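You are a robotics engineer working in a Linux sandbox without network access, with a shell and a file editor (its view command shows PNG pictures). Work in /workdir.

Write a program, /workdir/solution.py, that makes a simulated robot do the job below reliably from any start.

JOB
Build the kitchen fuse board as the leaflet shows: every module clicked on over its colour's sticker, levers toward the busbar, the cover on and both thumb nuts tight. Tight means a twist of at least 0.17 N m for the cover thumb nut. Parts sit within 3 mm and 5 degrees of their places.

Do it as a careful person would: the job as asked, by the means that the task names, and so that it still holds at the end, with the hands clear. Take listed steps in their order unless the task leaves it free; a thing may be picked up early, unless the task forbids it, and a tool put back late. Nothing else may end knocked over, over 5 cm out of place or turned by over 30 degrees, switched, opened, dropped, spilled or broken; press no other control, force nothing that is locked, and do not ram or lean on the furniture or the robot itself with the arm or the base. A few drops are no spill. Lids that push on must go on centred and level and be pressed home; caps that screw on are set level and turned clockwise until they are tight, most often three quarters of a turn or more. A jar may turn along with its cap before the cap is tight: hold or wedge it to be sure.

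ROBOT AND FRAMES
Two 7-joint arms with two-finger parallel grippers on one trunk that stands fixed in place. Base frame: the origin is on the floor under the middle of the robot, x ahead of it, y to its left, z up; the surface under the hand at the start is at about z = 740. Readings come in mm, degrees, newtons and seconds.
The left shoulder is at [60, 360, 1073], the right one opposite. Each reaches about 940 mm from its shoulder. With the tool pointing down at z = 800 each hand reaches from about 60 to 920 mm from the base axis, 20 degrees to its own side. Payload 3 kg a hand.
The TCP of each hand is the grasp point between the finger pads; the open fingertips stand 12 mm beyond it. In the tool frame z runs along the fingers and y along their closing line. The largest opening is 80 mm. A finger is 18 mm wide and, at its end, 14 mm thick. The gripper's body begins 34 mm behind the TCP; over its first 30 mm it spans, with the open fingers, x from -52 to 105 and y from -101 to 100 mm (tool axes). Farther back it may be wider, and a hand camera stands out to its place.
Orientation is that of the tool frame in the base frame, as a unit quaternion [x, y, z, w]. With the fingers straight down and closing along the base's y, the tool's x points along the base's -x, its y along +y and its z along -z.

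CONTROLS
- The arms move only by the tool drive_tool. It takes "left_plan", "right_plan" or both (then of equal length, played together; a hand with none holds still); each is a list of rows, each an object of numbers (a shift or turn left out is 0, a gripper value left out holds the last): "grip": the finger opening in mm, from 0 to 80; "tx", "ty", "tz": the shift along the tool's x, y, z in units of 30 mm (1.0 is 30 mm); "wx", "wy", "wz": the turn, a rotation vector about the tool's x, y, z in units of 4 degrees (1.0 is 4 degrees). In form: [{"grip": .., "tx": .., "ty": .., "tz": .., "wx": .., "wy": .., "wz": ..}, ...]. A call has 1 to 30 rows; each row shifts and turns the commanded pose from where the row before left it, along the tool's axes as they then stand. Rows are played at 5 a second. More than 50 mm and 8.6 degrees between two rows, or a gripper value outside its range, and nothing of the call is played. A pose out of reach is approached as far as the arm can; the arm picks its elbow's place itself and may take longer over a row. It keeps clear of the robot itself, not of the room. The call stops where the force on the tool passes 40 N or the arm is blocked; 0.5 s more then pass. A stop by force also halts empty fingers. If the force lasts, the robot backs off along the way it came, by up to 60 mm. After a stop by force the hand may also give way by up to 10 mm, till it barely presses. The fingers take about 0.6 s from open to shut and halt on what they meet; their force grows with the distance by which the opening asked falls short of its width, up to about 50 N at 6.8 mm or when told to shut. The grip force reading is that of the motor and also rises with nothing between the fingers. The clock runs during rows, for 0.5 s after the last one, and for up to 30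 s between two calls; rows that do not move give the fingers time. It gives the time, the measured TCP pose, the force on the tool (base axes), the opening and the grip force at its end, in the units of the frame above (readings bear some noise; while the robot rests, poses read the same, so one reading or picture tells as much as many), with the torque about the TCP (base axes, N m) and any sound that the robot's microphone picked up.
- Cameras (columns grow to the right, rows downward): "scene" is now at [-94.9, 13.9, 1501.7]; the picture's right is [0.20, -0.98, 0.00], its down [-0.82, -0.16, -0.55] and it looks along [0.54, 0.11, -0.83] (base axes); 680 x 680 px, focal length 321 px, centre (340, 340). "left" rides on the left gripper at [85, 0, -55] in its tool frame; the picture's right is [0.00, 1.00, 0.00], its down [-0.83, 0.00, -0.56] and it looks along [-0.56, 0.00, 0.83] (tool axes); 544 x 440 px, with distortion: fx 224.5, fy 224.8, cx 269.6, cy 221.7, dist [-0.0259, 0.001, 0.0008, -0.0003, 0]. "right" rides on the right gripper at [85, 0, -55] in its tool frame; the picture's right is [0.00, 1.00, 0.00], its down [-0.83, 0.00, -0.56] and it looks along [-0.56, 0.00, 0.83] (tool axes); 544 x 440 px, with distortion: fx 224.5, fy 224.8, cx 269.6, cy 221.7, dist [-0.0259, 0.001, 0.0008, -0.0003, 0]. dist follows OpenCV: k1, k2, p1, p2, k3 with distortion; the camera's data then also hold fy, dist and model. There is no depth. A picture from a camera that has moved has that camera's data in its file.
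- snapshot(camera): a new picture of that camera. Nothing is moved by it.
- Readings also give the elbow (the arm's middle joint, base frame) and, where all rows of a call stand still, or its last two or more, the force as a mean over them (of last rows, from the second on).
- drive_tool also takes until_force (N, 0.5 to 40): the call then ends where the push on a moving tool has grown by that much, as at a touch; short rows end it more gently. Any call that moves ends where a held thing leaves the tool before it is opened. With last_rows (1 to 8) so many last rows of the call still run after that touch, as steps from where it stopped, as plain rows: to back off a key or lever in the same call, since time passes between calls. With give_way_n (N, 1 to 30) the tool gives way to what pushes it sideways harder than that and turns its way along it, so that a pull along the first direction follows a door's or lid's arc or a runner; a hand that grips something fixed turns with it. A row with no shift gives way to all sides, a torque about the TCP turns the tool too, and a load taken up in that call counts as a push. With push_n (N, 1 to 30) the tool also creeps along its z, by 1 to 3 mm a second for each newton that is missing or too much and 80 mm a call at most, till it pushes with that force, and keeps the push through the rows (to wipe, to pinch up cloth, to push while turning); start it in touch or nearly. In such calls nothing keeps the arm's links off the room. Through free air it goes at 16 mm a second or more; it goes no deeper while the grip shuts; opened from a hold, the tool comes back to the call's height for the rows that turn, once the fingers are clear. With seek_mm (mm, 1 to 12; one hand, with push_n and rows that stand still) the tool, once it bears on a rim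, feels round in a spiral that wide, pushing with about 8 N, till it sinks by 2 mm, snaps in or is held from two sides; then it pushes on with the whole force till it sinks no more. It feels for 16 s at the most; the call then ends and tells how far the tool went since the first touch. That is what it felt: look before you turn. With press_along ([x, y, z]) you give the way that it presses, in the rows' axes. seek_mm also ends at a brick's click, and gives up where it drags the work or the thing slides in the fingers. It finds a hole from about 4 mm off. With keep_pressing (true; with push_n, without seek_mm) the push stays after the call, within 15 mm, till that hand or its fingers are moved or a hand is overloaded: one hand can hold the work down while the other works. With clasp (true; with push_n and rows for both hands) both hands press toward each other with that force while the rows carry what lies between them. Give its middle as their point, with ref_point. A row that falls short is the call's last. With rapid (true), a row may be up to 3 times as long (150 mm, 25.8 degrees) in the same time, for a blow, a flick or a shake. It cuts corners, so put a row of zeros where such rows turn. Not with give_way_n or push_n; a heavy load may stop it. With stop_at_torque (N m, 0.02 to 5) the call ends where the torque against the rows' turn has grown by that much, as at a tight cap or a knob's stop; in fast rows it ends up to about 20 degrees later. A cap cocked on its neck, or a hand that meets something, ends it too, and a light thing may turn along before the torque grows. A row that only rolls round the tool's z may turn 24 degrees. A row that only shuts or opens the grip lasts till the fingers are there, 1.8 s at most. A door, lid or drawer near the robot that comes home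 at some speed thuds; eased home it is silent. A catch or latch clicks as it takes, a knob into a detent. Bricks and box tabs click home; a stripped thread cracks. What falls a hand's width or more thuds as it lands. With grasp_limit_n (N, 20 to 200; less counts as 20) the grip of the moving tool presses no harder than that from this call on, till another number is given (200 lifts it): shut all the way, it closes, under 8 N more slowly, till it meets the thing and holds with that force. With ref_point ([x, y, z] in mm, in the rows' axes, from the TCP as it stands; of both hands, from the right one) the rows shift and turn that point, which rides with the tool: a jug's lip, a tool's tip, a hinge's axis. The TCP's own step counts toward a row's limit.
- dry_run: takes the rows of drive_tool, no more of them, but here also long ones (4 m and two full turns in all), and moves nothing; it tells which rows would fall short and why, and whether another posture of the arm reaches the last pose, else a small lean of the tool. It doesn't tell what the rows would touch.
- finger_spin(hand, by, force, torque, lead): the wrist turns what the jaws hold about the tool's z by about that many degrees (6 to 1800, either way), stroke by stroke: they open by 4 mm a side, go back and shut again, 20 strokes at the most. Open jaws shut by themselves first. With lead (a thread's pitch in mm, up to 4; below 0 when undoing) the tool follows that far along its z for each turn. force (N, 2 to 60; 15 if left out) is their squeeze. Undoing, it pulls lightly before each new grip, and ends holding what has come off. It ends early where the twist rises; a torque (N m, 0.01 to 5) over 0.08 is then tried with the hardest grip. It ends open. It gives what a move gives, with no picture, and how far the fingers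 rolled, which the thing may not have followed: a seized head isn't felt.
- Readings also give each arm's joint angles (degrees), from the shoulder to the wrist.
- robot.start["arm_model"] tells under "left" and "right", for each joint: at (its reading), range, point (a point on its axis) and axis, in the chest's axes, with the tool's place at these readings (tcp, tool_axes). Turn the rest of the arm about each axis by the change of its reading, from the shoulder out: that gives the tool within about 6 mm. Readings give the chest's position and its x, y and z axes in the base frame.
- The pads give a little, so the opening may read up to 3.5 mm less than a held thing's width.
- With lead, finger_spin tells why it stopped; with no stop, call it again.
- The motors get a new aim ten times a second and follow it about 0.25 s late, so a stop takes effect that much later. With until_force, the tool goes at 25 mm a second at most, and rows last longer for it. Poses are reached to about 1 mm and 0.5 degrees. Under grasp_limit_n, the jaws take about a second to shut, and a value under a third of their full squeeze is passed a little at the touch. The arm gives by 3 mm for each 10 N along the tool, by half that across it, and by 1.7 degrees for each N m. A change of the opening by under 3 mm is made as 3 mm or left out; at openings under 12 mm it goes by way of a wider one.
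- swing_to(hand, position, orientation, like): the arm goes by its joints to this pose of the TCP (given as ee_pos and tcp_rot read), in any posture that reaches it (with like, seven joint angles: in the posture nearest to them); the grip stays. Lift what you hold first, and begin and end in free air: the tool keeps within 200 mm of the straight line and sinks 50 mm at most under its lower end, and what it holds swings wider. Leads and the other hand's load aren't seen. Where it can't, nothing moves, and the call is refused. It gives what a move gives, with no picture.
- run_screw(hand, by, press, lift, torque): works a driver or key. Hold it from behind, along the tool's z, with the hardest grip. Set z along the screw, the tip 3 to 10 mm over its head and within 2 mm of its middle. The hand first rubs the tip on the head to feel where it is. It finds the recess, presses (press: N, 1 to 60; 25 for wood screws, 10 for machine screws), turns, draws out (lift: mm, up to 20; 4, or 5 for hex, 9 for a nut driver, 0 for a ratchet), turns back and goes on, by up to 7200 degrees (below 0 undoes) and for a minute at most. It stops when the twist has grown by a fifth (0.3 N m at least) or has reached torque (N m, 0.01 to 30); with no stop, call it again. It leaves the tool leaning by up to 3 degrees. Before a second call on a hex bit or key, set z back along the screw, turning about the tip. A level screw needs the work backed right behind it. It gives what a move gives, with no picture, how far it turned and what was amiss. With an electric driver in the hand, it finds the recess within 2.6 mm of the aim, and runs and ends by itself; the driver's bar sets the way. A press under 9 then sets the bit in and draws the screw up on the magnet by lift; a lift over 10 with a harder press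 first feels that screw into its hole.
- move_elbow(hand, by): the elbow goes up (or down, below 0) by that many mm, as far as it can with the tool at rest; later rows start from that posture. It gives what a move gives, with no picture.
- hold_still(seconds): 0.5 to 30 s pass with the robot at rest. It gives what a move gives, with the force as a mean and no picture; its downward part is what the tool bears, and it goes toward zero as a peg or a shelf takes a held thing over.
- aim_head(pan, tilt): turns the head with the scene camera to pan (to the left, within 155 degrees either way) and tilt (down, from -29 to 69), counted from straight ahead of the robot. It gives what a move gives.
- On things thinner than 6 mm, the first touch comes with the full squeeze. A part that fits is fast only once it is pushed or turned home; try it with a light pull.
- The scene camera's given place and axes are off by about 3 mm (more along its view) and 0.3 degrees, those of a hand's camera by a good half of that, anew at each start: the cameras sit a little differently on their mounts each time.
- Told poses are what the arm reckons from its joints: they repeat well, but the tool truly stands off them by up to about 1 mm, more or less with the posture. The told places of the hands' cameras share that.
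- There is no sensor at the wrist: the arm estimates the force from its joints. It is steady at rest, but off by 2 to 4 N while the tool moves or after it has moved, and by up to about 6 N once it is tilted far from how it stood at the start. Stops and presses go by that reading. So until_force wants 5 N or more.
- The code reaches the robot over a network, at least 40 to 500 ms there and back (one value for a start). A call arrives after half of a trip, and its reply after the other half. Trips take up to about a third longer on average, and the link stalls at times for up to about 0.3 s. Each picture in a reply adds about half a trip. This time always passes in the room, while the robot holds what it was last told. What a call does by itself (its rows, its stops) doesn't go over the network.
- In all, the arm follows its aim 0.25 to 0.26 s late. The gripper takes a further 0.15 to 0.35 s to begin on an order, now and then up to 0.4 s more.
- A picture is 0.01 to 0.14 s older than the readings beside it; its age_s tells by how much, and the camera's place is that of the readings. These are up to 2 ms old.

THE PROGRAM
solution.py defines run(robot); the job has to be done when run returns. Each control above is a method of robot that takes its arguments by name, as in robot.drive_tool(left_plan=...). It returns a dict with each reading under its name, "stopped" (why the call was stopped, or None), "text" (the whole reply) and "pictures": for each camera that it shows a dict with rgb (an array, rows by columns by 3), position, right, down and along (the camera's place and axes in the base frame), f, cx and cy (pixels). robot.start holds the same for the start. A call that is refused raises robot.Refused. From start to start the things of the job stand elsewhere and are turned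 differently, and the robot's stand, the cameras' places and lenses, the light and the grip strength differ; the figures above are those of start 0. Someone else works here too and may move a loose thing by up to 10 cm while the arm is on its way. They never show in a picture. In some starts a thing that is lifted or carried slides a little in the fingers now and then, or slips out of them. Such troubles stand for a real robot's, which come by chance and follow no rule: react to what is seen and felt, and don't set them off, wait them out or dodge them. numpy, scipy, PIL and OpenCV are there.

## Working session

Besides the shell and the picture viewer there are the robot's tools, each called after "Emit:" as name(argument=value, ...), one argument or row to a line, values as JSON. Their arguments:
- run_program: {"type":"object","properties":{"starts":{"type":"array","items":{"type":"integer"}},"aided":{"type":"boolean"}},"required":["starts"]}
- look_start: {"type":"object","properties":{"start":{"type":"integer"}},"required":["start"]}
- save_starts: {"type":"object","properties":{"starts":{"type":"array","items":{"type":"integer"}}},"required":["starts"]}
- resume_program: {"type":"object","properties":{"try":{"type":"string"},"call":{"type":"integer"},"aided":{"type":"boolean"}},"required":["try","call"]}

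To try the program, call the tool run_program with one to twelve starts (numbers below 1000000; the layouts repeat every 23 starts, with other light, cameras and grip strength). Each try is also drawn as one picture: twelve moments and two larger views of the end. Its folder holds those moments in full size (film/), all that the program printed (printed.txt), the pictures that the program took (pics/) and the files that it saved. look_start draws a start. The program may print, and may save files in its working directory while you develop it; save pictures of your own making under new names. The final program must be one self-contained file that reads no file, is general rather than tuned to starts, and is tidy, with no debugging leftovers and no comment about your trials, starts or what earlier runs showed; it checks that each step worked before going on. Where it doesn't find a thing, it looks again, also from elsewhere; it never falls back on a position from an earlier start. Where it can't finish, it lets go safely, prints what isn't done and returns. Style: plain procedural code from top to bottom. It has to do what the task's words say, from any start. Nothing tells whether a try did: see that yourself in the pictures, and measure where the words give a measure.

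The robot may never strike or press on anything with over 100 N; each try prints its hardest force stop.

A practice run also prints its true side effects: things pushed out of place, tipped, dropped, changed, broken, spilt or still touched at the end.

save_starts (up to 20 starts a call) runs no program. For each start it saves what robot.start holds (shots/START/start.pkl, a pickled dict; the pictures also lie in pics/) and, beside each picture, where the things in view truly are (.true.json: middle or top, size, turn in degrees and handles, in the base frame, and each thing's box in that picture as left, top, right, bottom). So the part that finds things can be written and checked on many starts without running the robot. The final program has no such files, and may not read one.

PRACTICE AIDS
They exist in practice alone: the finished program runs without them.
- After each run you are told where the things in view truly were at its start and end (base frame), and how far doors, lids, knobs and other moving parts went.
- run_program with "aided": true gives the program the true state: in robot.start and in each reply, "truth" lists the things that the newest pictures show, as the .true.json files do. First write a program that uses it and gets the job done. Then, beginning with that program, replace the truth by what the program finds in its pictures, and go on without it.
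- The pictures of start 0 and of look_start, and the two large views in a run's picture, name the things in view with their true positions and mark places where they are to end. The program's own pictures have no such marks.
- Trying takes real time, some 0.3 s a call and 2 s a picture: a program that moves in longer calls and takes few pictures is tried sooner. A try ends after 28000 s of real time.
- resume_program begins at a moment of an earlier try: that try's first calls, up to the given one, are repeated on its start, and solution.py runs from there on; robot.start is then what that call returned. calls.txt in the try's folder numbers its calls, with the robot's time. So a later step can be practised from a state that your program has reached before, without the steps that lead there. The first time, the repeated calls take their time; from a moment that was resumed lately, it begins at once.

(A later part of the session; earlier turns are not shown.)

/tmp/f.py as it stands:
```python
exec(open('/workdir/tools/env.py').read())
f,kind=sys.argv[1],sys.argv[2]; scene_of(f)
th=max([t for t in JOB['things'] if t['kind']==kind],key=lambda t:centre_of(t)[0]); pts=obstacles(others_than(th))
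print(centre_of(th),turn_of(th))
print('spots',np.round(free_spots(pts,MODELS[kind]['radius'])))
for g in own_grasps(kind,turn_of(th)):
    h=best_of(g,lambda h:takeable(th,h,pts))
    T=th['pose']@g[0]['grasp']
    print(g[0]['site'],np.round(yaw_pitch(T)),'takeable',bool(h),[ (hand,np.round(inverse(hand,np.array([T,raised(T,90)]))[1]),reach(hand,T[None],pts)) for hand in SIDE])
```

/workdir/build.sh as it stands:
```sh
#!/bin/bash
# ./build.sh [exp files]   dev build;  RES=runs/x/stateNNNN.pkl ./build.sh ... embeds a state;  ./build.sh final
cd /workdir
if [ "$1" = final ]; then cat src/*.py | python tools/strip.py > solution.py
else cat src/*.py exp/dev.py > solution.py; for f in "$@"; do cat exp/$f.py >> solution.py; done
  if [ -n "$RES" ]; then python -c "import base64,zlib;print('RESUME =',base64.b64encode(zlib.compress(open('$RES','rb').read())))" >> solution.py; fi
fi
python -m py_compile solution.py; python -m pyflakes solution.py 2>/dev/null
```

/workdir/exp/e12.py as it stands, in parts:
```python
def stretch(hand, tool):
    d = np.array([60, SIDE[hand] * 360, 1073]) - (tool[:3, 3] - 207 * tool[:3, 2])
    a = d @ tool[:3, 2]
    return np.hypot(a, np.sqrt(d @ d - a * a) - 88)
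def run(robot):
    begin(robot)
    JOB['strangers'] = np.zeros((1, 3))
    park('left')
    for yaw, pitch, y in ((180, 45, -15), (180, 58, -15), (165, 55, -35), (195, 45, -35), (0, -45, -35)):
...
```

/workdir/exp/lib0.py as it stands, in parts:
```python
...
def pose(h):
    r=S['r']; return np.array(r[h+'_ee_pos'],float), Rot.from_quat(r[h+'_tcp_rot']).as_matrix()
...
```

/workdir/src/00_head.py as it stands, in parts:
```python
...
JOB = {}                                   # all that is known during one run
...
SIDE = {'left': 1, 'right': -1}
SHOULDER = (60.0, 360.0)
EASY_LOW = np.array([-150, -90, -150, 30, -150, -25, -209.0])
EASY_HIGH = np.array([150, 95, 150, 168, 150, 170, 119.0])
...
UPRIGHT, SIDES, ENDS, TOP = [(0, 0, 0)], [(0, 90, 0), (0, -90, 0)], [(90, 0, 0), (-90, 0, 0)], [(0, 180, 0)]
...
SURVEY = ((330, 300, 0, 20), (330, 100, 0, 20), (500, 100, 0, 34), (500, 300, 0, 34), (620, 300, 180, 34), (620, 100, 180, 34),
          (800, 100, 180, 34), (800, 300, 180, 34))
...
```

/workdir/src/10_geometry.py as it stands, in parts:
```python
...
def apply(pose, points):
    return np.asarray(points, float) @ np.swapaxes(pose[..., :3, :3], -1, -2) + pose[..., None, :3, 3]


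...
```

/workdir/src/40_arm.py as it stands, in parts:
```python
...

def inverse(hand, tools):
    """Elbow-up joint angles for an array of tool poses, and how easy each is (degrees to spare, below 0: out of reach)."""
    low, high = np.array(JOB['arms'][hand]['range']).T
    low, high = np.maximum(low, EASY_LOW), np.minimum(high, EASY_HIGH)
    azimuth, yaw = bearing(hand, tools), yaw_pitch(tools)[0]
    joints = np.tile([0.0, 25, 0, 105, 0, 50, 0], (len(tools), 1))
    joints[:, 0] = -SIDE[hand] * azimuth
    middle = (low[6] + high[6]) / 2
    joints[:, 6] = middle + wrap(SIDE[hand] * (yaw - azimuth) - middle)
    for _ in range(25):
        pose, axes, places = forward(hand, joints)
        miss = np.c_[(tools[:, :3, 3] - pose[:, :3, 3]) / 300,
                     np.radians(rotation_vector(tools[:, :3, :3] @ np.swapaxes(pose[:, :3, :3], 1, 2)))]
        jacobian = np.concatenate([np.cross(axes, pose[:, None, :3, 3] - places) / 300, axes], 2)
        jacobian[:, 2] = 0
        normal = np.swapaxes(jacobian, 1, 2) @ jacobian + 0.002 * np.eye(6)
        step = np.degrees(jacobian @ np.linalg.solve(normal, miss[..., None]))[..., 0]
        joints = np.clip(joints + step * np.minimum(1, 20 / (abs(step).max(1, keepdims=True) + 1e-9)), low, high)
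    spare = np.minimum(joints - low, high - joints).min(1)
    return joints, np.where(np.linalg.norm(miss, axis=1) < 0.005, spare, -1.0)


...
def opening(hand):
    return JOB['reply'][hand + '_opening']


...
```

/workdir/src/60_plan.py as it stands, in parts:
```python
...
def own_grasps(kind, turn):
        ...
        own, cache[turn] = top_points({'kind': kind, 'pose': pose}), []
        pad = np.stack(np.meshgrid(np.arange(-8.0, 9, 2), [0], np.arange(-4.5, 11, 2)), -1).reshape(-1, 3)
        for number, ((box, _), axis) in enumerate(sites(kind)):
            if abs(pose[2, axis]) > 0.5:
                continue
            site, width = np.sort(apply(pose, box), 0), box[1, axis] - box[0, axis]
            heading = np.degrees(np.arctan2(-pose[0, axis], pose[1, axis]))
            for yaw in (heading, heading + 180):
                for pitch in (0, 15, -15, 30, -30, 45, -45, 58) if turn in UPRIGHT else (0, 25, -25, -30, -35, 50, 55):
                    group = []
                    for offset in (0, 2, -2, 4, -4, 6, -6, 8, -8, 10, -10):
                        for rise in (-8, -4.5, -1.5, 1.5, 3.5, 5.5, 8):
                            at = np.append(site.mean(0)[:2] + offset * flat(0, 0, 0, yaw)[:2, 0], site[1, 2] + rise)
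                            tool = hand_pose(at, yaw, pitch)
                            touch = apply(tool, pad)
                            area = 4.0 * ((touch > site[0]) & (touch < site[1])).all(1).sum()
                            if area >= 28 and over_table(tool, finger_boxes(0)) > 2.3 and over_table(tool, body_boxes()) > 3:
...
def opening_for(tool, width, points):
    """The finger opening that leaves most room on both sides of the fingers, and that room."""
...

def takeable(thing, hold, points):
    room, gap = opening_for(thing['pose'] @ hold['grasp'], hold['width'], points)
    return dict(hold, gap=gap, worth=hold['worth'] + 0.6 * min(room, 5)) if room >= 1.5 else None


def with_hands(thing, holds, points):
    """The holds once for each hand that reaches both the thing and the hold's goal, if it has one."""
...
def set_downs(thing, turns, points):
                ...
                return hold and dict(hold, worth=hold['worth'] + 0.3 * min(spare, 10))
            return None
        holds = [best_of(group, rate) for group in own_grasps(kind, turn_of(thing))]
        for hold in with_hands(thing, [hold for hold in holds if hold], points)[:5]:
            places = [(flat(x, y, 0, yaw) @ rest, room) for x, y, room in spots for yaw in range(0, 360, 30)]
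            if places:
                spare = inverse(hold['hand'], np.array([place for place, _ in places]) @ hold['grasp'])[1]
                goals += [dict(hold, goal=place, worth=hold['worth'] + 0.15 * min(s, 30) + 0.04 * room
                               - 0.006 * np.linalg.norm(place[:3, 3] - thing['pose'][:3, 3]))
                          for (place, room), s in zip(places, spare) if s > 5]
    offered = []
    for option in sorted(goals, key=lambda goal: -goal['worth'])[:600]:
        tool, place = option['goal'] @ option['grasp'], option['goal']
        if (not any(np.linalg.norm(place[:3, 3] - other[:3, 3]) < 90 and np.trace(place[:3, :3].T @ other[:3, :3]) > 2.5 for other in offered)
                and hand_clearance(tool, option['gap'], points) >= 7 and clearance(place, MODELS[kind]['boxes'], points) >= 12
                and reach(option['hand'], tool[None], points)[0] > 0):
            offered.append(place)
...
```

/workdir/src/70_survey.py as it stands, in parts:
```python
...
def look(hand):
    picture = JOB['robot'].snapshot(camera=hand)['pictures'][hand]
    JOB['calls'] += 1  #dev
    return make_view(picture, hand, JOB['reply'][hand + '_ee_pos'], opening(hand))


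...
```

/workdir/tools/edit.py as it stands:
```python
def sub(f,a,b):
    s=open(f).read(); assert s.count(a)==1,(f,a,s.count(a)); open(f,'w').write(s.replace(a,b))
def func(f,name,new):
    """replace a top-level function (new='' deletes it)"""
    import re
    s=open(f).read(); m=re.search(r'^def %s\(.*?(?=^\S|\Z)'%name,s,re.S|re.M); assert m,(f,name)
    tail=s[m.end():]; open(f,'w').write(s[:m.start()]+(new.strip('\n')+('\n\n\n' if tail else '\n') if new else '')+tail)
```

Emit:
run_program(
  starts=[0],
)

```text
start 0: the program ran to its end; ended at 62 s after 52 calls; force stops 0; side effects: none; picture: runs/015_start0/film.png
truly, at the start (base frame, mm): fuse board case middle [552.0, 125.0, 776.0], turned 177.0 degrees; cable entry grommet middle [640.0, 247.0, 751.0], turned 120.0 degrees; cable entry grommet middle [599.0, 337.0, 751.0], turned 61.0 degrees; cable entry grommet middle [307.0, 60.0, 751.0], turned 79.0 degrees; yellow busbar middle [338.0, 178.0, 753.0], turned -97.0 degrees; fuse board cover middle [571.0, -58.0, 754.0], turned -180.0 degrees; red isolator middle [354.0, -53.0, 758.0], turned -171.0 degrees; yellow safety trip middle [245.0, -46.0, 758.0], turned -46.0 degrees; black hob breaker middle [794.0, -4.0, 777.0], turned 169.0 degrees; purple oven breaker middle [788.0, 150.0, 777.0], turned 166.0 degrees; blue worktop breaker middle [355.0, 51.0, 777.0], turned 169.0 degrees; orange washer breaker middle [731.0, 272.0, 777.0], turned 168.0 degrees; pink fridge breaker middle [851.0, -17.0, 777.0], turned 161.0 degrees; green lighting breaker middle [715.0, 126.0, 777.0], turned -180.0 degrees; blanking module middle [874.0, 372.0, 749.0], turned 116.0 degrees; rail end stop middle [849.0, 270.0, 759.0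], turned -165.0 degrees
truly, at the end (base frame, mm): fuse board case middle [552.0, 125.0, 776.0], turned 177.0 degrees; cable entry grommet middle [640.0, 247.0, 751.0], turned 120.0 degrees; cable entry grommet middle [599.0, 337.0, 751.0], turned 61.0 degrees; cable entry grommet middle [307.0, 60.0, 751.0], turned 79.0 degrees; yellow busbar middle [338.0, 178.0, 753.0], turned -97.0 degrees; fuse board cover middle [571.0, -58.0, 754.0], turned -180.0 degrees; red isolator middle [354.0, -53.0, 758.0], turned -171.0 degrees; yellow safety trip middle [245.0, -46.0, 758.0], turned -46.0 degrees; black hob breaker middle [794.0, -4.0, 777.0], turned 169.0 degrees; purple oven breaker middle [788.0, 150.0, 777.0], turned 166.0 degrees; blue worktop breaker middle [355.0, 51.0, 777.0], turned 169.0 degrees; orange washer breaker middle [731.0, 272.0, 777.0], turned 168.0 degrees; pink fridge breaker middle [851.0, -17.0, 777.0], turned 161.0 degrees; green lighting breaker middle [715.0, 126.0, 777.0], turned -180.0 degrees; blanking module middle [874.0, 372.0, 749.0], turned 116.0 degrees; rail end stop middle [849.0, 270.0, 759.0], turned -165.0 degrees
2.4 -2.2]
165 55 890 True stretch 697 [-0.4  0.4  0.3] [ 0.3  0.2 -0. ] [ 23.  67.   2.  50. -68.  34. -92.] [20.3] [-0.9 -1.8 -1.4]
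165 55 895 True stretch 702 [-0.2  0.2 -0.2] [ 0.  -0.1 -0. ] [ 23.  69.   2.  47. -68.  35. -93.] [17.3] [ 0.3 -1.9 -1.2]
165 55 900 True stretch 706 [0.4 0.4 0.1] [ 0.  -0.1 -0. ] [ 23.  71.   2.  43. -67.  36. -96.] [13.9] [-0.3 -2.  -1.8]
165 55 905 True stretch 711 [-0.1 -0.2 -0.7] [-0.2  0.4 -0. ] [ 22.  74.   4.  39. -65.  37. -99.] [9.7] [-0.2 -1.8 -1.8]
165 55 910 True stretch 715 [0.  0.1 0.2] [-0.1 -0.  -0.1] [  22.   77.    4.   33.  -64.   38. -102.] [3.8] [-0.6 -1.7 -1.6]
165 55 915 True stretch 720 [-0.5 -1.7  0.4] [ 0.2 -0.2 -0.2] [  28.   82.  -15.   28.  -40.   36. -108.] [-1.] [-0.5 -2.4 -1.6]
195 45 895 True stretch 694 [ 0.3 -0.4  0. ] [ 0.   0.  -0.1] [  16.   66.    6.   56.  -30.   15. -152.] [26.9] [ 0.  -2.4 -0.6]
195 45 900 True stretch 698 [ 0.4  0.  -0.2] [-0.1  0.  -0.1] [  16.   68.    7.   53.  -29.   16. -154.] [24.1] [-1.3 -2.2 -1. ]
195 45 905 True stretch 703 [-0.5 -0.4  0.1] [ 0.   0.  -0.1] [  16.   70.    8.   50.  -29.   17. -155.] [20.9] [-1.3 -1.8 -1.1]
195 45 910 True stretch 707 [0.2 0.6 0.3] [-0.1  0.   0.3] [  16.   72.    9.   46.  -28.   19. -157.] [17.3] [-0.8 -2.1 -0.8]
195 45 915 True stretch 712 [0.2 0.5 0. ] [-0.  -0.1 -0.2] [  16.   75.   10.   41.  -27.   21. -158.] [12.7] [-0.7 -2.8 -1.1]
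195 45 920 False stretch 717 [-0.6  3.1 14.2] [-0.  -0.1 -0.2] [  16.   76.   11.   37.  -26.   24. -160.] [6.2] [ 0.4 -3.  -3.1]
195 45 925 False stretch 721 [-4.2  2.3 17.3] [-0.2 -0.2 -0. ] [  16.   76.   11.   36.  -26.   24. -161.] [-1.] [ 0.8 -2.9 -2.4]
0 -45 890 True stretch 694 [-0.2 -0.7 -1. ] [ 0.4 -0.  -0.1] [ 20.  65.   2.  55. -44.  23.  56.] [24.5] [-0.1 -1.6 -1.3]
0 -45 895 True stretch 699 [0.5 0.  0.1] [-0.1 -0.2 -0. ] [ 20.  67.   2.  51. -44.  24.  55.] [21.8] [-1.1 -1.7 -1.7]
0 -45 900 True stretch 703 [-0.4  0.6  0.2] [-0.1  0.2  0.3] [ 20.  69.   3.  48. -42.  25.  52.] [18.7] [ 0.  -1.5 -1.4]
0 -45 905 True stretch 708 [0.1 0.6 1.2] [-0.1 -0.4 -0.1] [ 20.  71.   4.  44. -42.  27.  51.] [15.1] [-0.7 -2.1 -1. ]
0 -45 910 True stretch 712 [ 0.3 -0.4 -1.2] [-0.2  0.1 -0.2] [ 20.  74.   5.  39. -40.  29.  48.] [10.6] [-0.1 -2.4 -0.3]
0 -45 915 True stretch 717 [ 0.9 -0.6  3. ] [0.3 0.1 0.4] [ 20.  78.   6.  33. -38.  31.  44.] [3.8] [-0.5 -2.5 -1.9]
0 -45 920 True stretch 721 [-2.9 -0.7 -3. ] [-0.   0.1 -0.3] [ 25.  81. -12.  28. -16.  31.  38.] [-1.] [ 0.1 -3.4 -1.8]
```

```bash
cd /workdir && export OMP_NUM_THREADS=1 && cat tools/edit.py && python - <<'E'
exec(open('/workdir/tools/edit.py').read())
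sub('src/00_head.py',"SHOULDER = (60.0, 360.0)\n","SHOULDER = (60.0, 360.0, 1073.0)\nSTRETCH = 712                              # the farthest that a wrist gets from its shoulder\n")
sub('src/40_arm.py',"def inverse(hand, tools):",'''def stretch(hand, tool):
    """How far from its shoulder the wrist has to be for the tool to have that pose."""
    offset = np.multiply(SHOULDER, (1, SIDE[hand], 1)) - apply(tool, [(0, 0, -207)])[0]
    along = offset @ tool[:3, 2]
    return np.hypot(along, np.sqrt(offset @ offset - along ** 2) - 88)


def inverse(hand, tools):''')
sub('src/60_plan.py',"(0, 15, -15, 30, -30, 45, -45, 58) if turn in UPRIGHT","(0, 15, -15, 30, -30, 40, 48, -45, 58) if turn in UPRIGHT")
func('src/60_plan.py','takeable','''def takeable(thing, hold, points):
    tool = thing['pose'] @ hold['grasp']
    short = STRETCH - min(stretch(hand, tool) for hand in SIDE)
    room, gap = opening_for(tool, hold['width'], points) if short > 0 else (0, 0)
    return dict(hold, gap=gap, worth=hold['worth'] + 0.6 * min(room, 5) + 0.3 * min(short - 15, 0)) if room >= 1.5 else None
''')
sub('src/60_plan.py',"- 0.006 * np.linalg.norm(place[:3, 3] - thing['pose'][:3, 3]))","- 0.012 * np.linalg.norm(place[:2, 3] - (480, SIDE[hold['hand']] * 200)))")
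E
(python tools/tplan.py v runs/014_start29 & python tools/tplan.py v runs/010_start33 > /tmp/o33; wait; cat /tmp/o33)
```

```text
def sub(f,a,b):
    s=open(f).read(); assert s.count(a)==1,(f,a,s.count(a)); open(f,'w').write(s.replace(a,b))
def func(f,name,new):
    """replace a top-level function (new='' deletes it)"""
    import re
    s=open(f).read(); m=re.search(r'^def %s\(.*?(?=^\S|\Z)'%name,s,re.S|re.M); assert m,(f,name)
    tail=s[m.end():]; open(f,'w').write(s[:m.start()]+(new.strip('\n')+('\n\n\n' if tail else '\n') if new else '')+tail)
29  grommet       6.4s l s0 [ 0  0 22] y22 p0>y-178 p0 g14 w20
29  grommet       4.1s r s0 [ 0  0 22] y83 p0>y2 p0 g14 w20
29  grommet       3.6s r s0 [ 0 -8 22] y-174 p-15>y2 p-15 g14 w17
29  busbar        0.8s r s0 [-1  4 28] y91 p15>y2 p15 g13 w19
29  neutral bar   5.5s l s1 [-8  0 11] y120 p0>y-60 p0 g14 w24 @490,220 | l s1 [-10   0  21] y-60 p-35>y-30 p55 g14 w18 @445,282 | r s1 [ 0  0 24] y-30 p0>y92 p0 g14 w18
29  earth bar     4.6s l s1 [-10   0  21] y94 p-35>y-30 p55 g14 w16 @445,282 | r s0 [-2  0 36] y150 p-15>y92 p-15 g14 w14
29  red module    3.5s l s0 [19  0 59] y-101 p-30>y180 p-30 g14 w26 @481,282 | r s0 [16  0 63] y0 p-30>y30 p60 g14 w22 @300,-20 | r s0 [ 0  0 64] y-150 p-15>y2 p-15 g14 w19
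29  yellow module 3.8s l s0 [19  0 59] y-78 p0>y-30 p0 g14 w26 @468,210 | l s0 [19  0 63] y150 p-30>y0 p60 g14 w26 @452,230 | r s0 [ 0  0 64] y0 p0>y-178 p0 g14 w20
29  dark module   1.8s r s0 [ 6  0 64] y178 p15>y-178 p15 g14 w18
29  purple module 3.0s r s0 [ 6  0 64] y180 p58>y30 p58 g14 w16 @340,15 | r s0 [ 4  0 64] y30 p0>y-178 p0 g14 w19
29  blue module   1.6s l s0 [ 4  0 64] y-180 p0>y-178 p0 g14 w19
29  orange module 1.9s l s0 [ 4  0 64] y163 p0>y-178 p0 g14 w19
29  pink module   1.7s r s0 [ 4  0 64] y30 p0>y2 p0 g14 w19
29  green module  1.8s r s0 [ 4  0 64] y179 p0>y-178 p0 g14 w19
29  white module  3.3s l s0 [-10   0  63] y-170 p-30>y-120 p60 g14 w26 @480,230 | r s0 [ 4  0 64] y60 p0>y-178 p0 g14 w19
29  end stop      5.2s l s0 [-8  0 34] y33 p-15>y-178 p-15 g14 w13
29  end stop      2.3s l s0 [ 6  0 34] y-9 p0>y2 p0 g14 w14
29  cover         5.3s l s2 [112   0  26] y-91 p15>y90 p15 g14 w24 @480,230 | r s0 [ 0 52 36] y0 p0>y-178 p0 g14 w12
29  nut           3.0s r s0 [-2  0 14] y0 p0>y-178 p0 g14 w17
29  nut           1.3s l s0 [ 0  0 14] y120 p0>y-58 p0 g14 w17
29 total 64 moves 30 clearing for []
33  grommet       3.1s l s0 [ 0  0 22] y-31 p0>y179 p0 g14 w20
33  grommet       0.8s l s0 [ 0  0 22] y-19 p0>y179 p0 g14 w20
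33  grommet       0.2s r s0 [ 0  0 22] y92 p0>y-1 p0 g14 w20
33  busbar        0.8s r s0 [-1  4 26] y109 p0>y179 p0 g13 w20
33  neutral bar   5.2s l s1 [-8  0 11] y-163 p0>y-150 p0 g14 w24 @513,206 | l s1 [-10   0  21] y-150 p-35>y0 p55 g14 w20 @497,162 | l s1 [ 0  0 24] y180 p0>y-91 p0 g14 w18
33  earth bar     7.5s l s1 [-10   0  19] y-109 p25>y30 p25 g14 w21 @453,206 | l s1 [-10   0  21] y-150 p-35>y-120 p55 g14 w20 @467,215 | r s0 [ 0  0 36] y60 p0>y89 p0 g14 w13
33  red module    2.5s r s0 [16  0 65] y137 p50>y-150 p-40 g14 w22 @305,-130 | l s0 [ 0  0 64] y30 p0>y179 p0 g14 w20
33  yellow module 4.0s l s2 [19  7 36] y-14 p0>y-150 p0 g14 w27 @479,194 | l s0 [19  0 63] y120 p-30>y0 p60 g14 w23 @497,162 | l s0 [ 0  0 64] y0 p0>y179 p0 g14 w20
33  dark module   1.5s r s0 [ 4  0 64] y-167 p0>y179 p0 g14 w19
33  purple module 1.7s r s0 [ 6  0 64] y16 p-15>y-1 p-15 g14 w18
33  blue module   1.5s l s0 [ 4  0 64] y159 p0>y179 p0 g14 w19
33  orange module 1.8s r s0 [ 4  0 64] y-166 p0>y179 p0 g14 w19
33  pink module   1.8s r s0 [ 6  0 64] y-168 p15>y179 p15 g14 w18
33  green module  1.7s r s0 [ 4  0 64] y177 p0>y179 p0 g14 w19
33  white module  4.6s r s0 [-10   0  59] y-175 p0>y120 p0 g14 w25 @391,108 | l s0 [-10   0  63] y-60 p-30>y-120 p60 g14 w23 @497,162 | l s0 [ 4  0 64] y60 p0>y179 p0 g14 w19
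33  end stop      5.1s r s0 [-8  0 34] y16 p-15>y179 p-15 g14 w8
33  end stop      6.9s NO PLAN
33  cover         4.7s l s1 [  0 -52  26] y178 p0>y60 p0 g14 w22 @375,137 | r s0 [ 0 52 36] y60 p0>y179 p0 g14 w12
33  nut           3.1s l s0 [-2  0 14] y0 p0>y179 p0 g14 w17
33  nut           1.3s l s0 [ 0  0 14] y180 p0>y-91 p0 g14 w17
33 total 60 moves 29 clearing for []
```

```bash
cd /workdir && python - <<'E'
exec(open('/workdir/tools/edit.py').read())
sub('src/70_survey.py',"    JOB['calls'] += 1  #dev\n","    log_look(picture, hand)  #dev\n")
open('exp/dev.py','a').write('''SHOTS = []
def log_look(p, hand):
    JOB['calls'] += 1
    if not JOB['tints']:
        SHOTS.append(dict(p, hand=hand, tcp=JOB['reply'][hand + '_ee_pos'], gap=opening(hand)))
        if len(SHOTS) == 2 * len(SURVEY):
            pickle.dump(SHOTS, open('survey.pkl', 'wb')); SHOTS.clear()
''')
E
./build.sh
```

```text
(no output)
```

Emit:
run_program(
  starts=[36,38],
)

```text
start 36: the program ran to its end; ended at 716 s after 607 calls; force stops 1, the hardest at 40 N; side effects: none; picture: runs/016_start36/film.png
truly, at the start (base frame, mm): fuse board case middle [570.0, 85.0, 776.0], turned -180.0 degrees; cable entry grommet middle [361.0, -4.0, 751.0], turned -73.0 degrees; cable entry grommet middle [682.0, 224.0, 751.0], turned -16.0 degrees; cable entry grommet middle [387.0, -134.0, 751.0], turned -9.0 degrees; yellow busbar middle [250.0, 254.0, 753.0], turned 62.0 degrees; fuse board cover middle [579.0, -103.0, 754.0], turned 175.0 degrees; red isolator middle [418.0, 272.0, 758.0], turned 88.0 degrees; yellow safety trip middle [244.0, 8.0, 758.0], turned 155.0 degrees; black hob breaker middle [788.0, 106.0, 777.0], turned -164.0 degrees; purple oven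 breaker middle [905.0, -35.0, 777.0], turned 165.0 degrees; blue worktop breaker middle [414.0, -48.0, 777.0], turned -172.0 degrees; orange washer breaker middle [739.0, 190.0, 777.0], turned 177.0 degrees; pink fridge breaker middle [850.0, 8.0, 777.0], turned 178.0 degrees; green lighting breaker middle [749.0, 9.0, 777.0], turned -178.0 degrees; blanking module middle [781.0, -119.0, 749.0], turned 142.0 degrees; rail end stop middle [825.0, 203.0, 759.0], turned -172.0 degrees
truly, at the end (base frame, mm): fuse board case middle [569.0, 86.0, 776.0], turned 180.0 degrees; cable entry grommet middle [569.0, 7.0, 758.0], turned 180.0 degrees; cable entry grommet middle [621.0, 7.0, 758.0], turned 0.0 degrees; cable entry grommet middle [517.0, 7.0, 758.0], turned 180.0 degrees; yellow busbar middle [559.0, 135.0, 757.0], turned 180.0 degrees; fuse board cover middle [579.0, -104.0, 754.0], turned 175.0 degrees; red isolator middle [418.0, 272.0, 758.0], turned 88.0 degrees; yellow safety trip middle [244.0, 8.0, 758.0], turned 155.0 degrees; black hob breaker middle [788.0, 106.0, 777.0], turned -164.0 degrees; purple oven breaker middle [905.0, -35.0, 777.0], turned 165.0 degrees; blue worktop breaker middle [414.0, -48.0, 777.0], turned -172.0 degrees; orange washer breaker middle [739.0, 190.0, 777.0], turned 177.0 degrees; pink fridge breaker middle [850.0, 8.0, 777.0], turned 178.0 degrees; green lighting breaker middle [749.0, 9.0, 777.0], turned -178.0 degrees; blanking module middle [781.0, -119.0, 749.0], turned 142.0 degrees; rail end stop middle [825.0, 203.0, 759.0], turned -172.0 degrees
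survey at call 26 missing []
survey at call 457 missing []
survey at call 508 missing []
survey at call 557 missing []
survey at call 606 missing []
left to do ['earth bar', 'red module', 'yellow module', 'dark module', 'purple module', 'blue module', 'orange module', 'pink module', 'green module', 'white module', 'end stop', 'end stop', 'cover', 'nut', 'nut']

start 38: the program ran to its end; ended at 1464 s after 1116 calls; force stops 1, the hardest at 54 N; side effects: board pan is still touched; board stop2 is still touched; picture: runs/016_start38/film.png
truly, at the start (base frame, mm): fuse board case middle [536.0, 102.0, 776.0], turned 85.0 degrees; cable entry grommet middle [291.0, -87.0, 751.0], turned 176.0 degrees; cable entry grommet middle [311.0, 36.0, 751.0], turned 55.0 degrees; cable entry grommet middle [284.0, 137.0, 751.0], turned -117.0 degrees; yellow busbar middle [328.0, 87.0, 753.0], turned 6.0 degrees; fuse board cover middle [567.0, -150.0, 754.0], turned -178.0 degrees; red isolator middle [348.0, -126.0, 777.0], turned -176.0 degrees; yellow safety trip middle [255.0, -165.0, 758.0], turned 34.0 degrees; black hob breaker middle [784.0, -15.0, 777.0], turned 174.0 degrees; purple oven breaker middle [885.0, -122.0, 777.0], turned 165.0 degrees; blue worktop breaker middle [403.0, -128.0, 777.0], turned 178.0 degrees; orange washer breaker middle [699.0, 88.0, 777.0], turned 172.0 degrees; pink fridge breaker middle [832.0, -36.0, 777.0], turned 177.0 degrees; green lighting breaker middle [725.0, -28.0, 777.0], turned 180.0 degrees; blanking module middle [751.0, -153.0, 749.0], turned 91.0 degrees; rail end stop middle [764.0, 93.0, 759.0], turned -150.0 degrees
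truly, at the end (base frame, mm): fuse board case middle [535.0, 102.0, 776.0], turned 85.0 degrees; cable entry grommet middle [462.0, 160.0, 758.0], turned -95.0 degrees; cable entry grommet middle [452.0, 56.0, 758.0], turned 85.0 degrees; cable entry grommet middle [457.0, 108.0, 758.0], turned -95.0 degrees; yellow busbar middle [585.0, 108.0, 757.0], turned 85.0 degrees; fuse board cover middle [567.0, -150.0, 754.0], turned -178.0 degrees; red isolator middle [529.0, 21.0, 783.0], turned 85.0 degrees; yellow safety trip middle [532.0, 57.0, 783.0], turned 85.0 degrees; black hob breaker middle [534.0, 84.0, 783.0], turned 86.0 degrees; purple oven breaker middle [535.0, 102.0, 783.0], turned 85.0 degrees; blue worktop breaker middle [537.0, 119.0, 783.0], turned 85.0 degrees; orange washer breaker middle [538.0, 137.0, 783.0], turned 85.0 degrees; pink fridge breaker middle [539.0, 155.0, 783.0], turned 85.0 degrees; green lighting breaker middle [541.0, 173.0, 782.0], turned 86.0 degrees; blanking module middle [543.0, 191.0, 779.0], turned -95.0 degrees; rail end stop middle [527.0, -2.0, 765.0], turned -95.0 degrees
survey at call 26 missing []
lost orange module at call 753
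survey at call 782 missing []
left to do ['end stop', 'cover', 'nut', 'nut']
```

```bash
cd /workdir && grep -v "push \[" runs/016_start36/log.txt | cut -c1-220 | sed -n '1,42p'; echo ......; grep -v "push \[" runs/016_start36/log.txt | cut -c1-220 | grep -n "===" 
```

```text
[26 22s] survey: cover [ 579 -103] up 0.48; case [570  85] up 0.42; red module [418 272] (0, -90, 0) 0.45; blue module [414 -49] up 0.40; yellow module [244   6] (0, -90, 0) 0.39; earth bar [316 115] (0, 90, 0) 0.28; pin
[26 22s] checkpoint grommet cpu 19
[26 22s] ===  grommet [684.2 223.3 751.2] left site 0 [ 0.   0.  21.5] y-17 p-15 > y0 p-15 slack 14 worth 19 SEAT
[26 22s] travel right [ 380. -460. 1330.] [-0. -0.] lifts 0 0 
[29 54s] travel left [684.2 223.3 851.3] [-17. -15.] lifts 0 0 
[32 59s]   fit seen grommet shift [-0.4  0.4 -0. ] turn [ 0.  -0.   0.7] sharp 0.56 n 136 [0.51, 0.51, 0.51]
[34 60s]   fit seen grommet shift [ 0.  -0.  -0.1] turn [-0.   0.   0.1] sharp 0.59 n 130 [0.55, 0.55, 0.54]
[43 68s] gripped 11.3 of 12.0 off [0.1 0.1 0.4]
[43 68s] travel left [622.6   6.7 853.5] [  0. -15.] lifts 60 0 
[44 69s] travel left [622.6   6.7 853.5] [  0. -15.] lifts 0 0 
[47 72s]   fit load grommet shift [-0.9  0.   0.4] turn [-0.1  0.2  0. ] sharp 0.65 n 67 [0.65, 0.65, 0.65, 0.6]
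[47 72s]   fit case case shift [ 0.2 -0.2  0.7] turn [-0.1  0.1 -0. ] sharp 0.60 n 783 
[55 80s] 
[56 80s]   fit load grommet shift [-0.3 -0.   0.2] turn [-0.1  0.1 -0.1] sharp 0.48 n 65 [0.48, 0.48, 0.45, 0.46]
[56 80s]   fit case case shift [-0.  -0.   0.9] turn [-0.1 -0.  -0.1] sharp 0.53 n 632 
[61 84s] ## lowered off [ 0.2 -0.  18.8] turn [0.1 0.1 0.2] F [-1.4 -0.9  1.6] op 11.3
[62 93s]    ! drive_tool {'push_n': 9, 'seek_mm': 3} ['the left tool went since the first touch: [-0.8, -0.7, 0.0]', 'stopped in row 3 (left hand): it sank and bears again, or is held from two sides']
[62 93s] ## sought off [-0.4  0.6 -1.3] turn [-0.   0.2 -0.4] F [-2.7 -1.7  1.1] op 11.3
[62 93s] entered True
[71 102s]    ! drive_tool {'until_force': 6} ['stopped in row 2 (left hand): the force on the tool passed its limit at 40 N (the readings are from after the stop)']
[78 107s] ## poked from -0.2 off [ 0.3 -0.7 -0.2] turn [-0.  -0.1 -0. ] F [-2.6 -1.1  0.3] op 0.0
[81 110s]   fit case case shift [-1.2  0.5  0.9] turn [ 0.   0.  -0.2] sharp 0.53 n 737 
[81 110s]   fit after grommet shift [ 0.1 -0.1 -0.2] turn [-0.3  1.3  0.4] sharp 0.65 n 128 
[81 110s]    seated [-0.1  0.1 -0.2] [1.3 0.3 0.4]
[81 110s] checkpoint grommet cpu 28
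[81 110s] ===  grommet [361.3  -5.  750.6] right site 0 [ 0.   0.  21.5] y107 p15 > y0 p15 slack 14 worth 19 SEAT
[81 110s] travel left [ 380.  460. 1330.] [-0. -0.] lifts 0 0 
[84 121s] travel right [361.3  -5.  850.7] [107.  15.] lifts 0 0 
[87 125s]   fit seen grommet shift [ 0.1  0.9 -0. ] turn [ 0. -0. -0.] sharp 0.58 n 121 [0.51, 0.51, 0.4]
[89 126s]   fit seen grommet shift [-0.1  0.2 -0.1] turn [ 0. -0.  1.] sharp 0.56 n 138 [0.51, 0.51, 0.23]
[101 136s] gripped 11.3 of 12.0 off [ 0.7 -0.5  0.2]
[101 136s] travel right [568.7   6.7 853.5] [-0. 15.] lifts 90 0 
[102 137s] travel right [568.7   6.7 853.5] [-0. 15.] lifts 0 0 
[105 140s]   fit load grommet shift [-2.8  0.1  4.8] turn [0.1 0.  0. ] sharp 0.52 n 59 [0.41, 0.51, 0.47, 0.52]
[105 140s]   fit case case shift [-0.7  0.1 -0.1] turn [-0.3 -0.  -0. ] sharp 0.66 n 1103 
[113 148s] 
[114 148s]   fit load grommet shift [ 1.2 -0.  -1. ] turn [0.2 0.  0.1] sharp 0.43 n 69 [0.43, 0.41, 0.43, 0.44]
[114 148s]   fit case case shift [ 0.1  0.5 -0.3] turn [-0.3 -0.1  0. ] sharp 0.59 n 748 
[120 153s] ## lowered off [ 0.2 -0.6 17.5] turn [ 0.3  0.  -0.1] F [ 0.3 -0.4 -0.2] op 11.2
[121 162s]    ! drive_tool {'push_n': 9, 'seek_mm': 3} ['the right tool went since the first touch: [0.1, 0.0, 0.0]', 'stopped in row 3 (right hand): it sank and bears again, or is held from two sides']
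[121 162s] ## sought off [-1.   0.1 -2.3] turn [-0.  0. -1.] F [0.8 1.  1.4] op 11.2
[121 162s] entered True
......
3:[26 22s] ===  grommet [684.2 223.3 751.2] left site 0 [ 0.   0.  21.5] y-17 p-15 > y0 p-15 slack 14 worth 19 SEAT
26:[81 110s] ===  grommet [361.3  -5.  750.6] right site 0 [ 0.   0.  21.5] y107 p15 > y0 p15 slack 14 worth 19 SEAT
48:[137 176s] ===  grommet [ 387.5 -135.1  750.9] left site 0 [ 0.   4.  24.5] y172 p30 > y0 p30 slack 14 worth 16 SEAT
68:[190 231s] ===  busbar [249.8 253.3 753.2] right site 0 [-1.   4.3 25.5] y62 p0 > y180 p0 slack 13 worth 20 SEAT
91:[246 290s] ===  neutral bar [335.6 -87.8 746.4] left site 1 [-10.5   0.   11. ] y-84 p25 > y-120 p25 slack 14 worth 21 to [546.8 348.3]
101:[276 325s] ===  neutral bar [554.8 362.8 746.9] left site 1 [-10.5  -0.   21. ] y-120 p-35 > y-60 p55 slack 14 worth 18 to [555.  362.5]
110:[304 355s] ===  neutral bar [555.7 362.9 756.4] left site 1 [ 0.   0.  23.5] y-60 p0 > y-90 p0 slack 14 worth 18 SEAT
131:[352 396s] ===  earth bar [316.2 115.3 746.2] right site 1 [-8.5  0.  11. ] y175 p0 > y60 p0 slack 14 worth 22 to [266.8 165.8]
141:[380 430s] ===  earth bar [275.5 180.1 746.9] right site 1 [-10.5  -0.   21. ] y-120 p-35 > y90 p55 slack 14 worth 17 to [ 250.  -162.5]
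150:[405 462s] ===  earth bar [ 250.3 -162.4  756.4] left site 0 [ 2.   0.  36.5] y-90 p15 > y-90 p15 slack 14 worth 14 SEAT
160:[457 514s] ===  earth bar [ 251.  -163.6  756.1] left site 0 [-2.   0.  36.5] y-89 p15 > y-90 p15 slack 14 worth 14 SEAT
169:[508 583s] ===  earth bar [ 257.2 -164.9  755.9] left site 0 [-2.   0.  36.5] y-85 p15 > y-90 p15 slack 14 worth 14 SEAT
178:[557 650s] ===  earth bar [ 264.1 -166.1  756. ] left site 0 [-2.   0.  36.5] y-79 p15 > y-90 p15 slack 14 worth 14 SEAT
```

```bash
cd /workdir && cat > tools/lg.sh <<'E'
#!/bin/bash
# lg.sh RUN FROM TO [pattern to drop]: compact log between two calls
awk -v a=$2 -v b=$3 '{n=substr($1,2)+0; if(n>=a&&n<=b)print}' /workdir/runs/$1/log.txt | grep -v -E "${4:-travel|checkpoint|push \[}" | sed -E 's/ +/ /g; s/\[ /[/g; s/ \]/]/g; s/-0\.([] ])/0\1/g; s/([0-9])\.([] ])/\1\2/g; s/ [0-9]+s\]/]/; s/stopped in row [0-9]+ \((left|right) hand\): //; s/the force on the tool passed its limit/LIMIT/; s/\(the readings are from after the stop\)//; s/drive_tool //' | cut -c1-${W:-190}
E
chmod +x tools/lg.sh; tools/lg.sh 016_start36 190 457 "travel|checkpoint"
```

```text
[190] fit case case shift [0.1 0.3 1] turn [-0.2 -0.1 0] sharp 0.62 n 740 
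[190] fit after grommet shift [0.2 0.3 0.2] turn [-0.6 -0.4 0.8] sharp 0.43 n 119 
[190] seated [-0.2 0.3 0.2] [0.4 -0.6 0.8]
[190] === busbar [249.8 253.3 753.2] right site 0 [-1 4.3 25.5] y62 p0 > y180 p0 slack 13 worth 20 SEAT
[193] swing refused it found no way there; nothing moved
[196] fit seen busbar shift [0.2 0.7 0.3] turn [0 -0.1 0] sharp 0.68 n 316 [0.55, 0.55, 0.44]
[198] fit seen busbar shift [-0.4 0.1 -0.1] turn [0 -0.1 0] sharp 0.57 n 326 [0.48, 0.49, 0.48]
[207] gripped 14.8 of 15.9 off [-0.7 -0.3 -0.2]
[214] fit load busbar shift [-0.3 0.1 0.2] turn [0 -0.4 0] sharp 0.51 n 280 [0.51, 0.57, 0.56, 0.48]
[214] fit case case shift [-0.4 0.3 -0.1] turn [0.1 -0.1 0.1] sharp 0.54 n 1106 
[223] 
[224] fit load busbar shift [-0.1 0.1 -0.4] turn [0.1 -0.5 -0.1] sharp 0.57 n 277 [0.57, 0.57, 0.52, 0.56]
[224] fit case case shift [-0.5 -0.1 -0.1] turn [0.2 -0.1 0] sharp 0.50 n 706 
[231] ## lowered off [0.2 -0.5 0.8] turn [0.3 0 0.1] F [1.1 -0.7 0.4] op 14.8
[231] entered True
[231] push [-1.1 0.7 0.4] z 0.0
[232] push [-3 -1.1 5.2] z 0.0
[233] push [-1.7 -0.1 9.3] z 0.0
[234] push [-3.5 -2 13.5] z 0.0
[235] push [-2.1 -2.7 17.1] z -0.1
[236] push [-3.3 -1.9 19.6] z -0.1
[237] push [-2.4 -1.4 25] z -0.1
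[238] push [-1.3 -2.2 27.9] z -0.1
[239] push [-3.2 -2.6 33.1] z -0.2
[240] push [-0.9 -2.1 32.6] z -0.2
[241] push [-1.7 -2.8 34.5] z -0.2
[242] push [-1.6 -1.2 35.6] z -0.3
[243] ## pressed off [-0.2 -0.7 1.1] turn [0.3 0.3 -0.1] F [2.3 -1.9 1.7] op 14.8
[246] fit case case shift [0.3 0.1 -0.4] turn [0.2 -0.2 0.1] sharp 0.48 n 1026 
[246] fit after busbar shift [-0.3 0.5 0.7] turn [1.3 0.6 0] sharp 0.64 n 321 
[246] seated [0.4 -0.8 0.8] [-1.3 -0.6 0]
[246] === neutral bar [335.6 -87.8 746.4] left site 1 [-10.5 0 11] y-84 p25 > y-120 p25 slack 14 worth 21 to [546.8 348.3]
[252] fit seen neutral bar shift [0.7 0.3 -0.4] turn [0 0 -0.2] sharp 0.63 n 239 [0.41, 0.41, 0.42]
[254] fit seen neutral bar shift [0.2 0 -0.5] turn [0 0 0.1] sharp 0.61 n 261 [0.43, 0.43, 0.39]
[266] gripped 53.4 of 54.0 off [0.4 0.3 0.1]
[270] fit load neutral bar shift [0.2 0.2 -0.4] turn [-0.2 0.4 0.4] sharp 0.55 n 231 [0.55, 0.55, 0.54, 0.54]
[274] set down at -0.3 over table 1.9171045025113926 35.24614049019738
[276] === neutral bar [554.8 362.8 746.9] left site 1 [-10.5 0 21] y-120 p-35 > y-60 p55 slack 14 worth 18 to [555 362.5]
[280] fit seen neutral bar shift [-0.3 -0.1 0.1] turn [0 0 0.2] sharp 0.58 n 288 [0.36, 0.36, 0.31]
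[282] fit seen neutral bar shift [-0.6 -0.4 0.1] turn [0 -0.1 0] sharp 0.59 n 285 [0.3, 0.3, 0.3]
[294] gripped 53.0 of 54.0 off [-0.1 -0.5 0.2]
[298] fit load neutral bar shift [-1.4 0 1.1] turn [0.3 1.4 -0.2] sharp 0.47 n 241 [0.47, 0.44, 0.45, 0.5]
[302] set down at -2.4 over table 5.951144926680854 5.162847976984381
[304] === neutral bar [555.7 362.9 756.4] left site 1 [0 0 23.5] y-60 p0 > y-90 p0 slack 14 worth 18 SEAT
[309] fit seen neutral bar shift [0.8 -0.7 -0.4] turn [0 0 0] sharp 0.40 n 288 [0.29, 0.29, 0.29]
[311] fit seen neutral bar shift [0.1 -0.3 -0.4] turn [0 0 -0.2] sharp 0.51 n 287 [0.35, 0.35, 0.19]
[323] gripped 53.1 of 54.0 off [0 0 -0.1]
[327] fit load neutral bar shift [-0.3 0 -0.5] turn [-0.2 -0.1 0.1] sharp 0.54 n 238 [0.54, 0.55, 0.55, 0.47]
[327] fit case case shift [1.1 0.1 0.8] turn [0.1 -0.2 -0.1] sharp 0.52 n 1285 
[336] 
[337] fit load neutral bar shift [0.2 0.1 -0.2] turn [-0.3 0.8 0] sharp 0.50 n 237 [0.5, 0.48, 0.51, 0.47]
[337] fit case case shift [-0.3 -0.5 0.6] turn [0.1 -0.2 0] sharp 0.47 n 656 
[343] ## lowered off [0.1 0.3 2.1] turn [-0.1 0 0] F [0 0.3 4.8] op 53.1
[343] entered True
[343] push [0 -0.3 4.8] z 0.0
[344] push [1.5 -1.4 6.6] z -0.1
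[345] push [0.2 -0.5 13.1] z -0.3
[346] push [-1.2 0.4 18] z -0.3
[347] push [-1.2 -0.1 23.5] z -0.5
[348] ! ['heard: snap']
[348] push [-3.5 0.4 27.6] z -1.5
[349] ## pressed off [0.4 0.5 0.6] turn [0.2 0 -0.2] F [-1.4 3.2 3.2] op 53.1
[352] fit case case shift [0 0.5 1] turn [0.1 -0.2 -0.1] sharp 0.49 n 1057 
[352] fit after neutral bar shift [0 -0.7 1.5] turn [-2.2 0 0.1] sharp 0.58 n 252 
[352] seated [-1.4 0 1.5] [0 2.2 0.1]
[352] === earth bar [316.2 115.3 746.2] right site 1 [-8.5 0 11] y175 p0 > y60 p0 slack 14 worth 22 to [266.8 165.8]
[358] fit seen earth bar shift [-1.1 1 -0.2] turn [0 0 0] sharp 0.60 n 188 [0.48, 0.48, 0.47]
[360] fit seen earth bar shift [-0.3 -0.2 -1] turn [0 -0.1 0.1] sharp 0.62 n 176 [0.15, 0.15, 0.15]
[370] gripped 53.1 of 54.0 off [0.2 0 0.2]
[374] fit load earth bar shift [0.3 0 -0.6] turn [0.2 0.4 0] sharp 0.61 n 146 [0.61, 0.63, 0.62, 0.63]
[378] set down at -0.2 over table 2.2654991544669656 48.07741141904535
[380] === earth bar [275.5 180.1 746.9] right site 1 [-10.5 0 21] y-120 p-35 > y90 p55 slack 14 worth 17 to [250 -162.5]
[384] fit seen earth bar shift [1 -2 0.1] turn [0 0 0.2] sharp 0.59 n 287 [0.35, 0.38, 0.17]
[386] fit seen earth bar shift [-0.4 -0.8 -0.2] turn [0 0 0.4] sharp 0.54 n 285 [0.27, 0.27, 0.25]
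[396] gripped 53.0 of 54.0 off [0.7 0 0.1]
[400] fit load earth bar shift [-0.1 0 -0.4] turn [0.2 -0.4 -0.1] sharp 0.58 n 273 [0.58, 0.59, 0.58, 0.57]
[403] set down at -1.3 over table 5.4251718984454556 2.1048236670800407
[405] === earth bar [250.3 -162.4 756.4] left site 0 [2 0 36.5] y-90 p15 > y-90 p15 slack 14 worth 14 SEAT
[412] fit seen earth bar shift [0.6 -1.1 -0.3] turn [0 0 -0.1] sharp 0.60 n 275 [0.38, 0.39, 0.39]
[414] fit seen earth bar shift [0.1 -0.1 -0.6] turn [0 0 0] sharp 0.56 n 288 [0.35, 0.35, 0.29]
[426] gripped 52.7 of 48.0 off [-0.4 0.1 0.6]
[457] survey: cover [579 -104] up 0.49; case [569 83] up 0.35; red module [418 272] (0, -90, 0) 0.45; yellow module [244 6] (0, -90, 0) 0.40; blue module [414 -49] up 0.40; pink module [851 
[457] === earth bar [251 -163.6 756.1] left site 0 [-2 0 36.5] y-89 p15 > y-90 p15 slack 14 worth 14 SEAT
```

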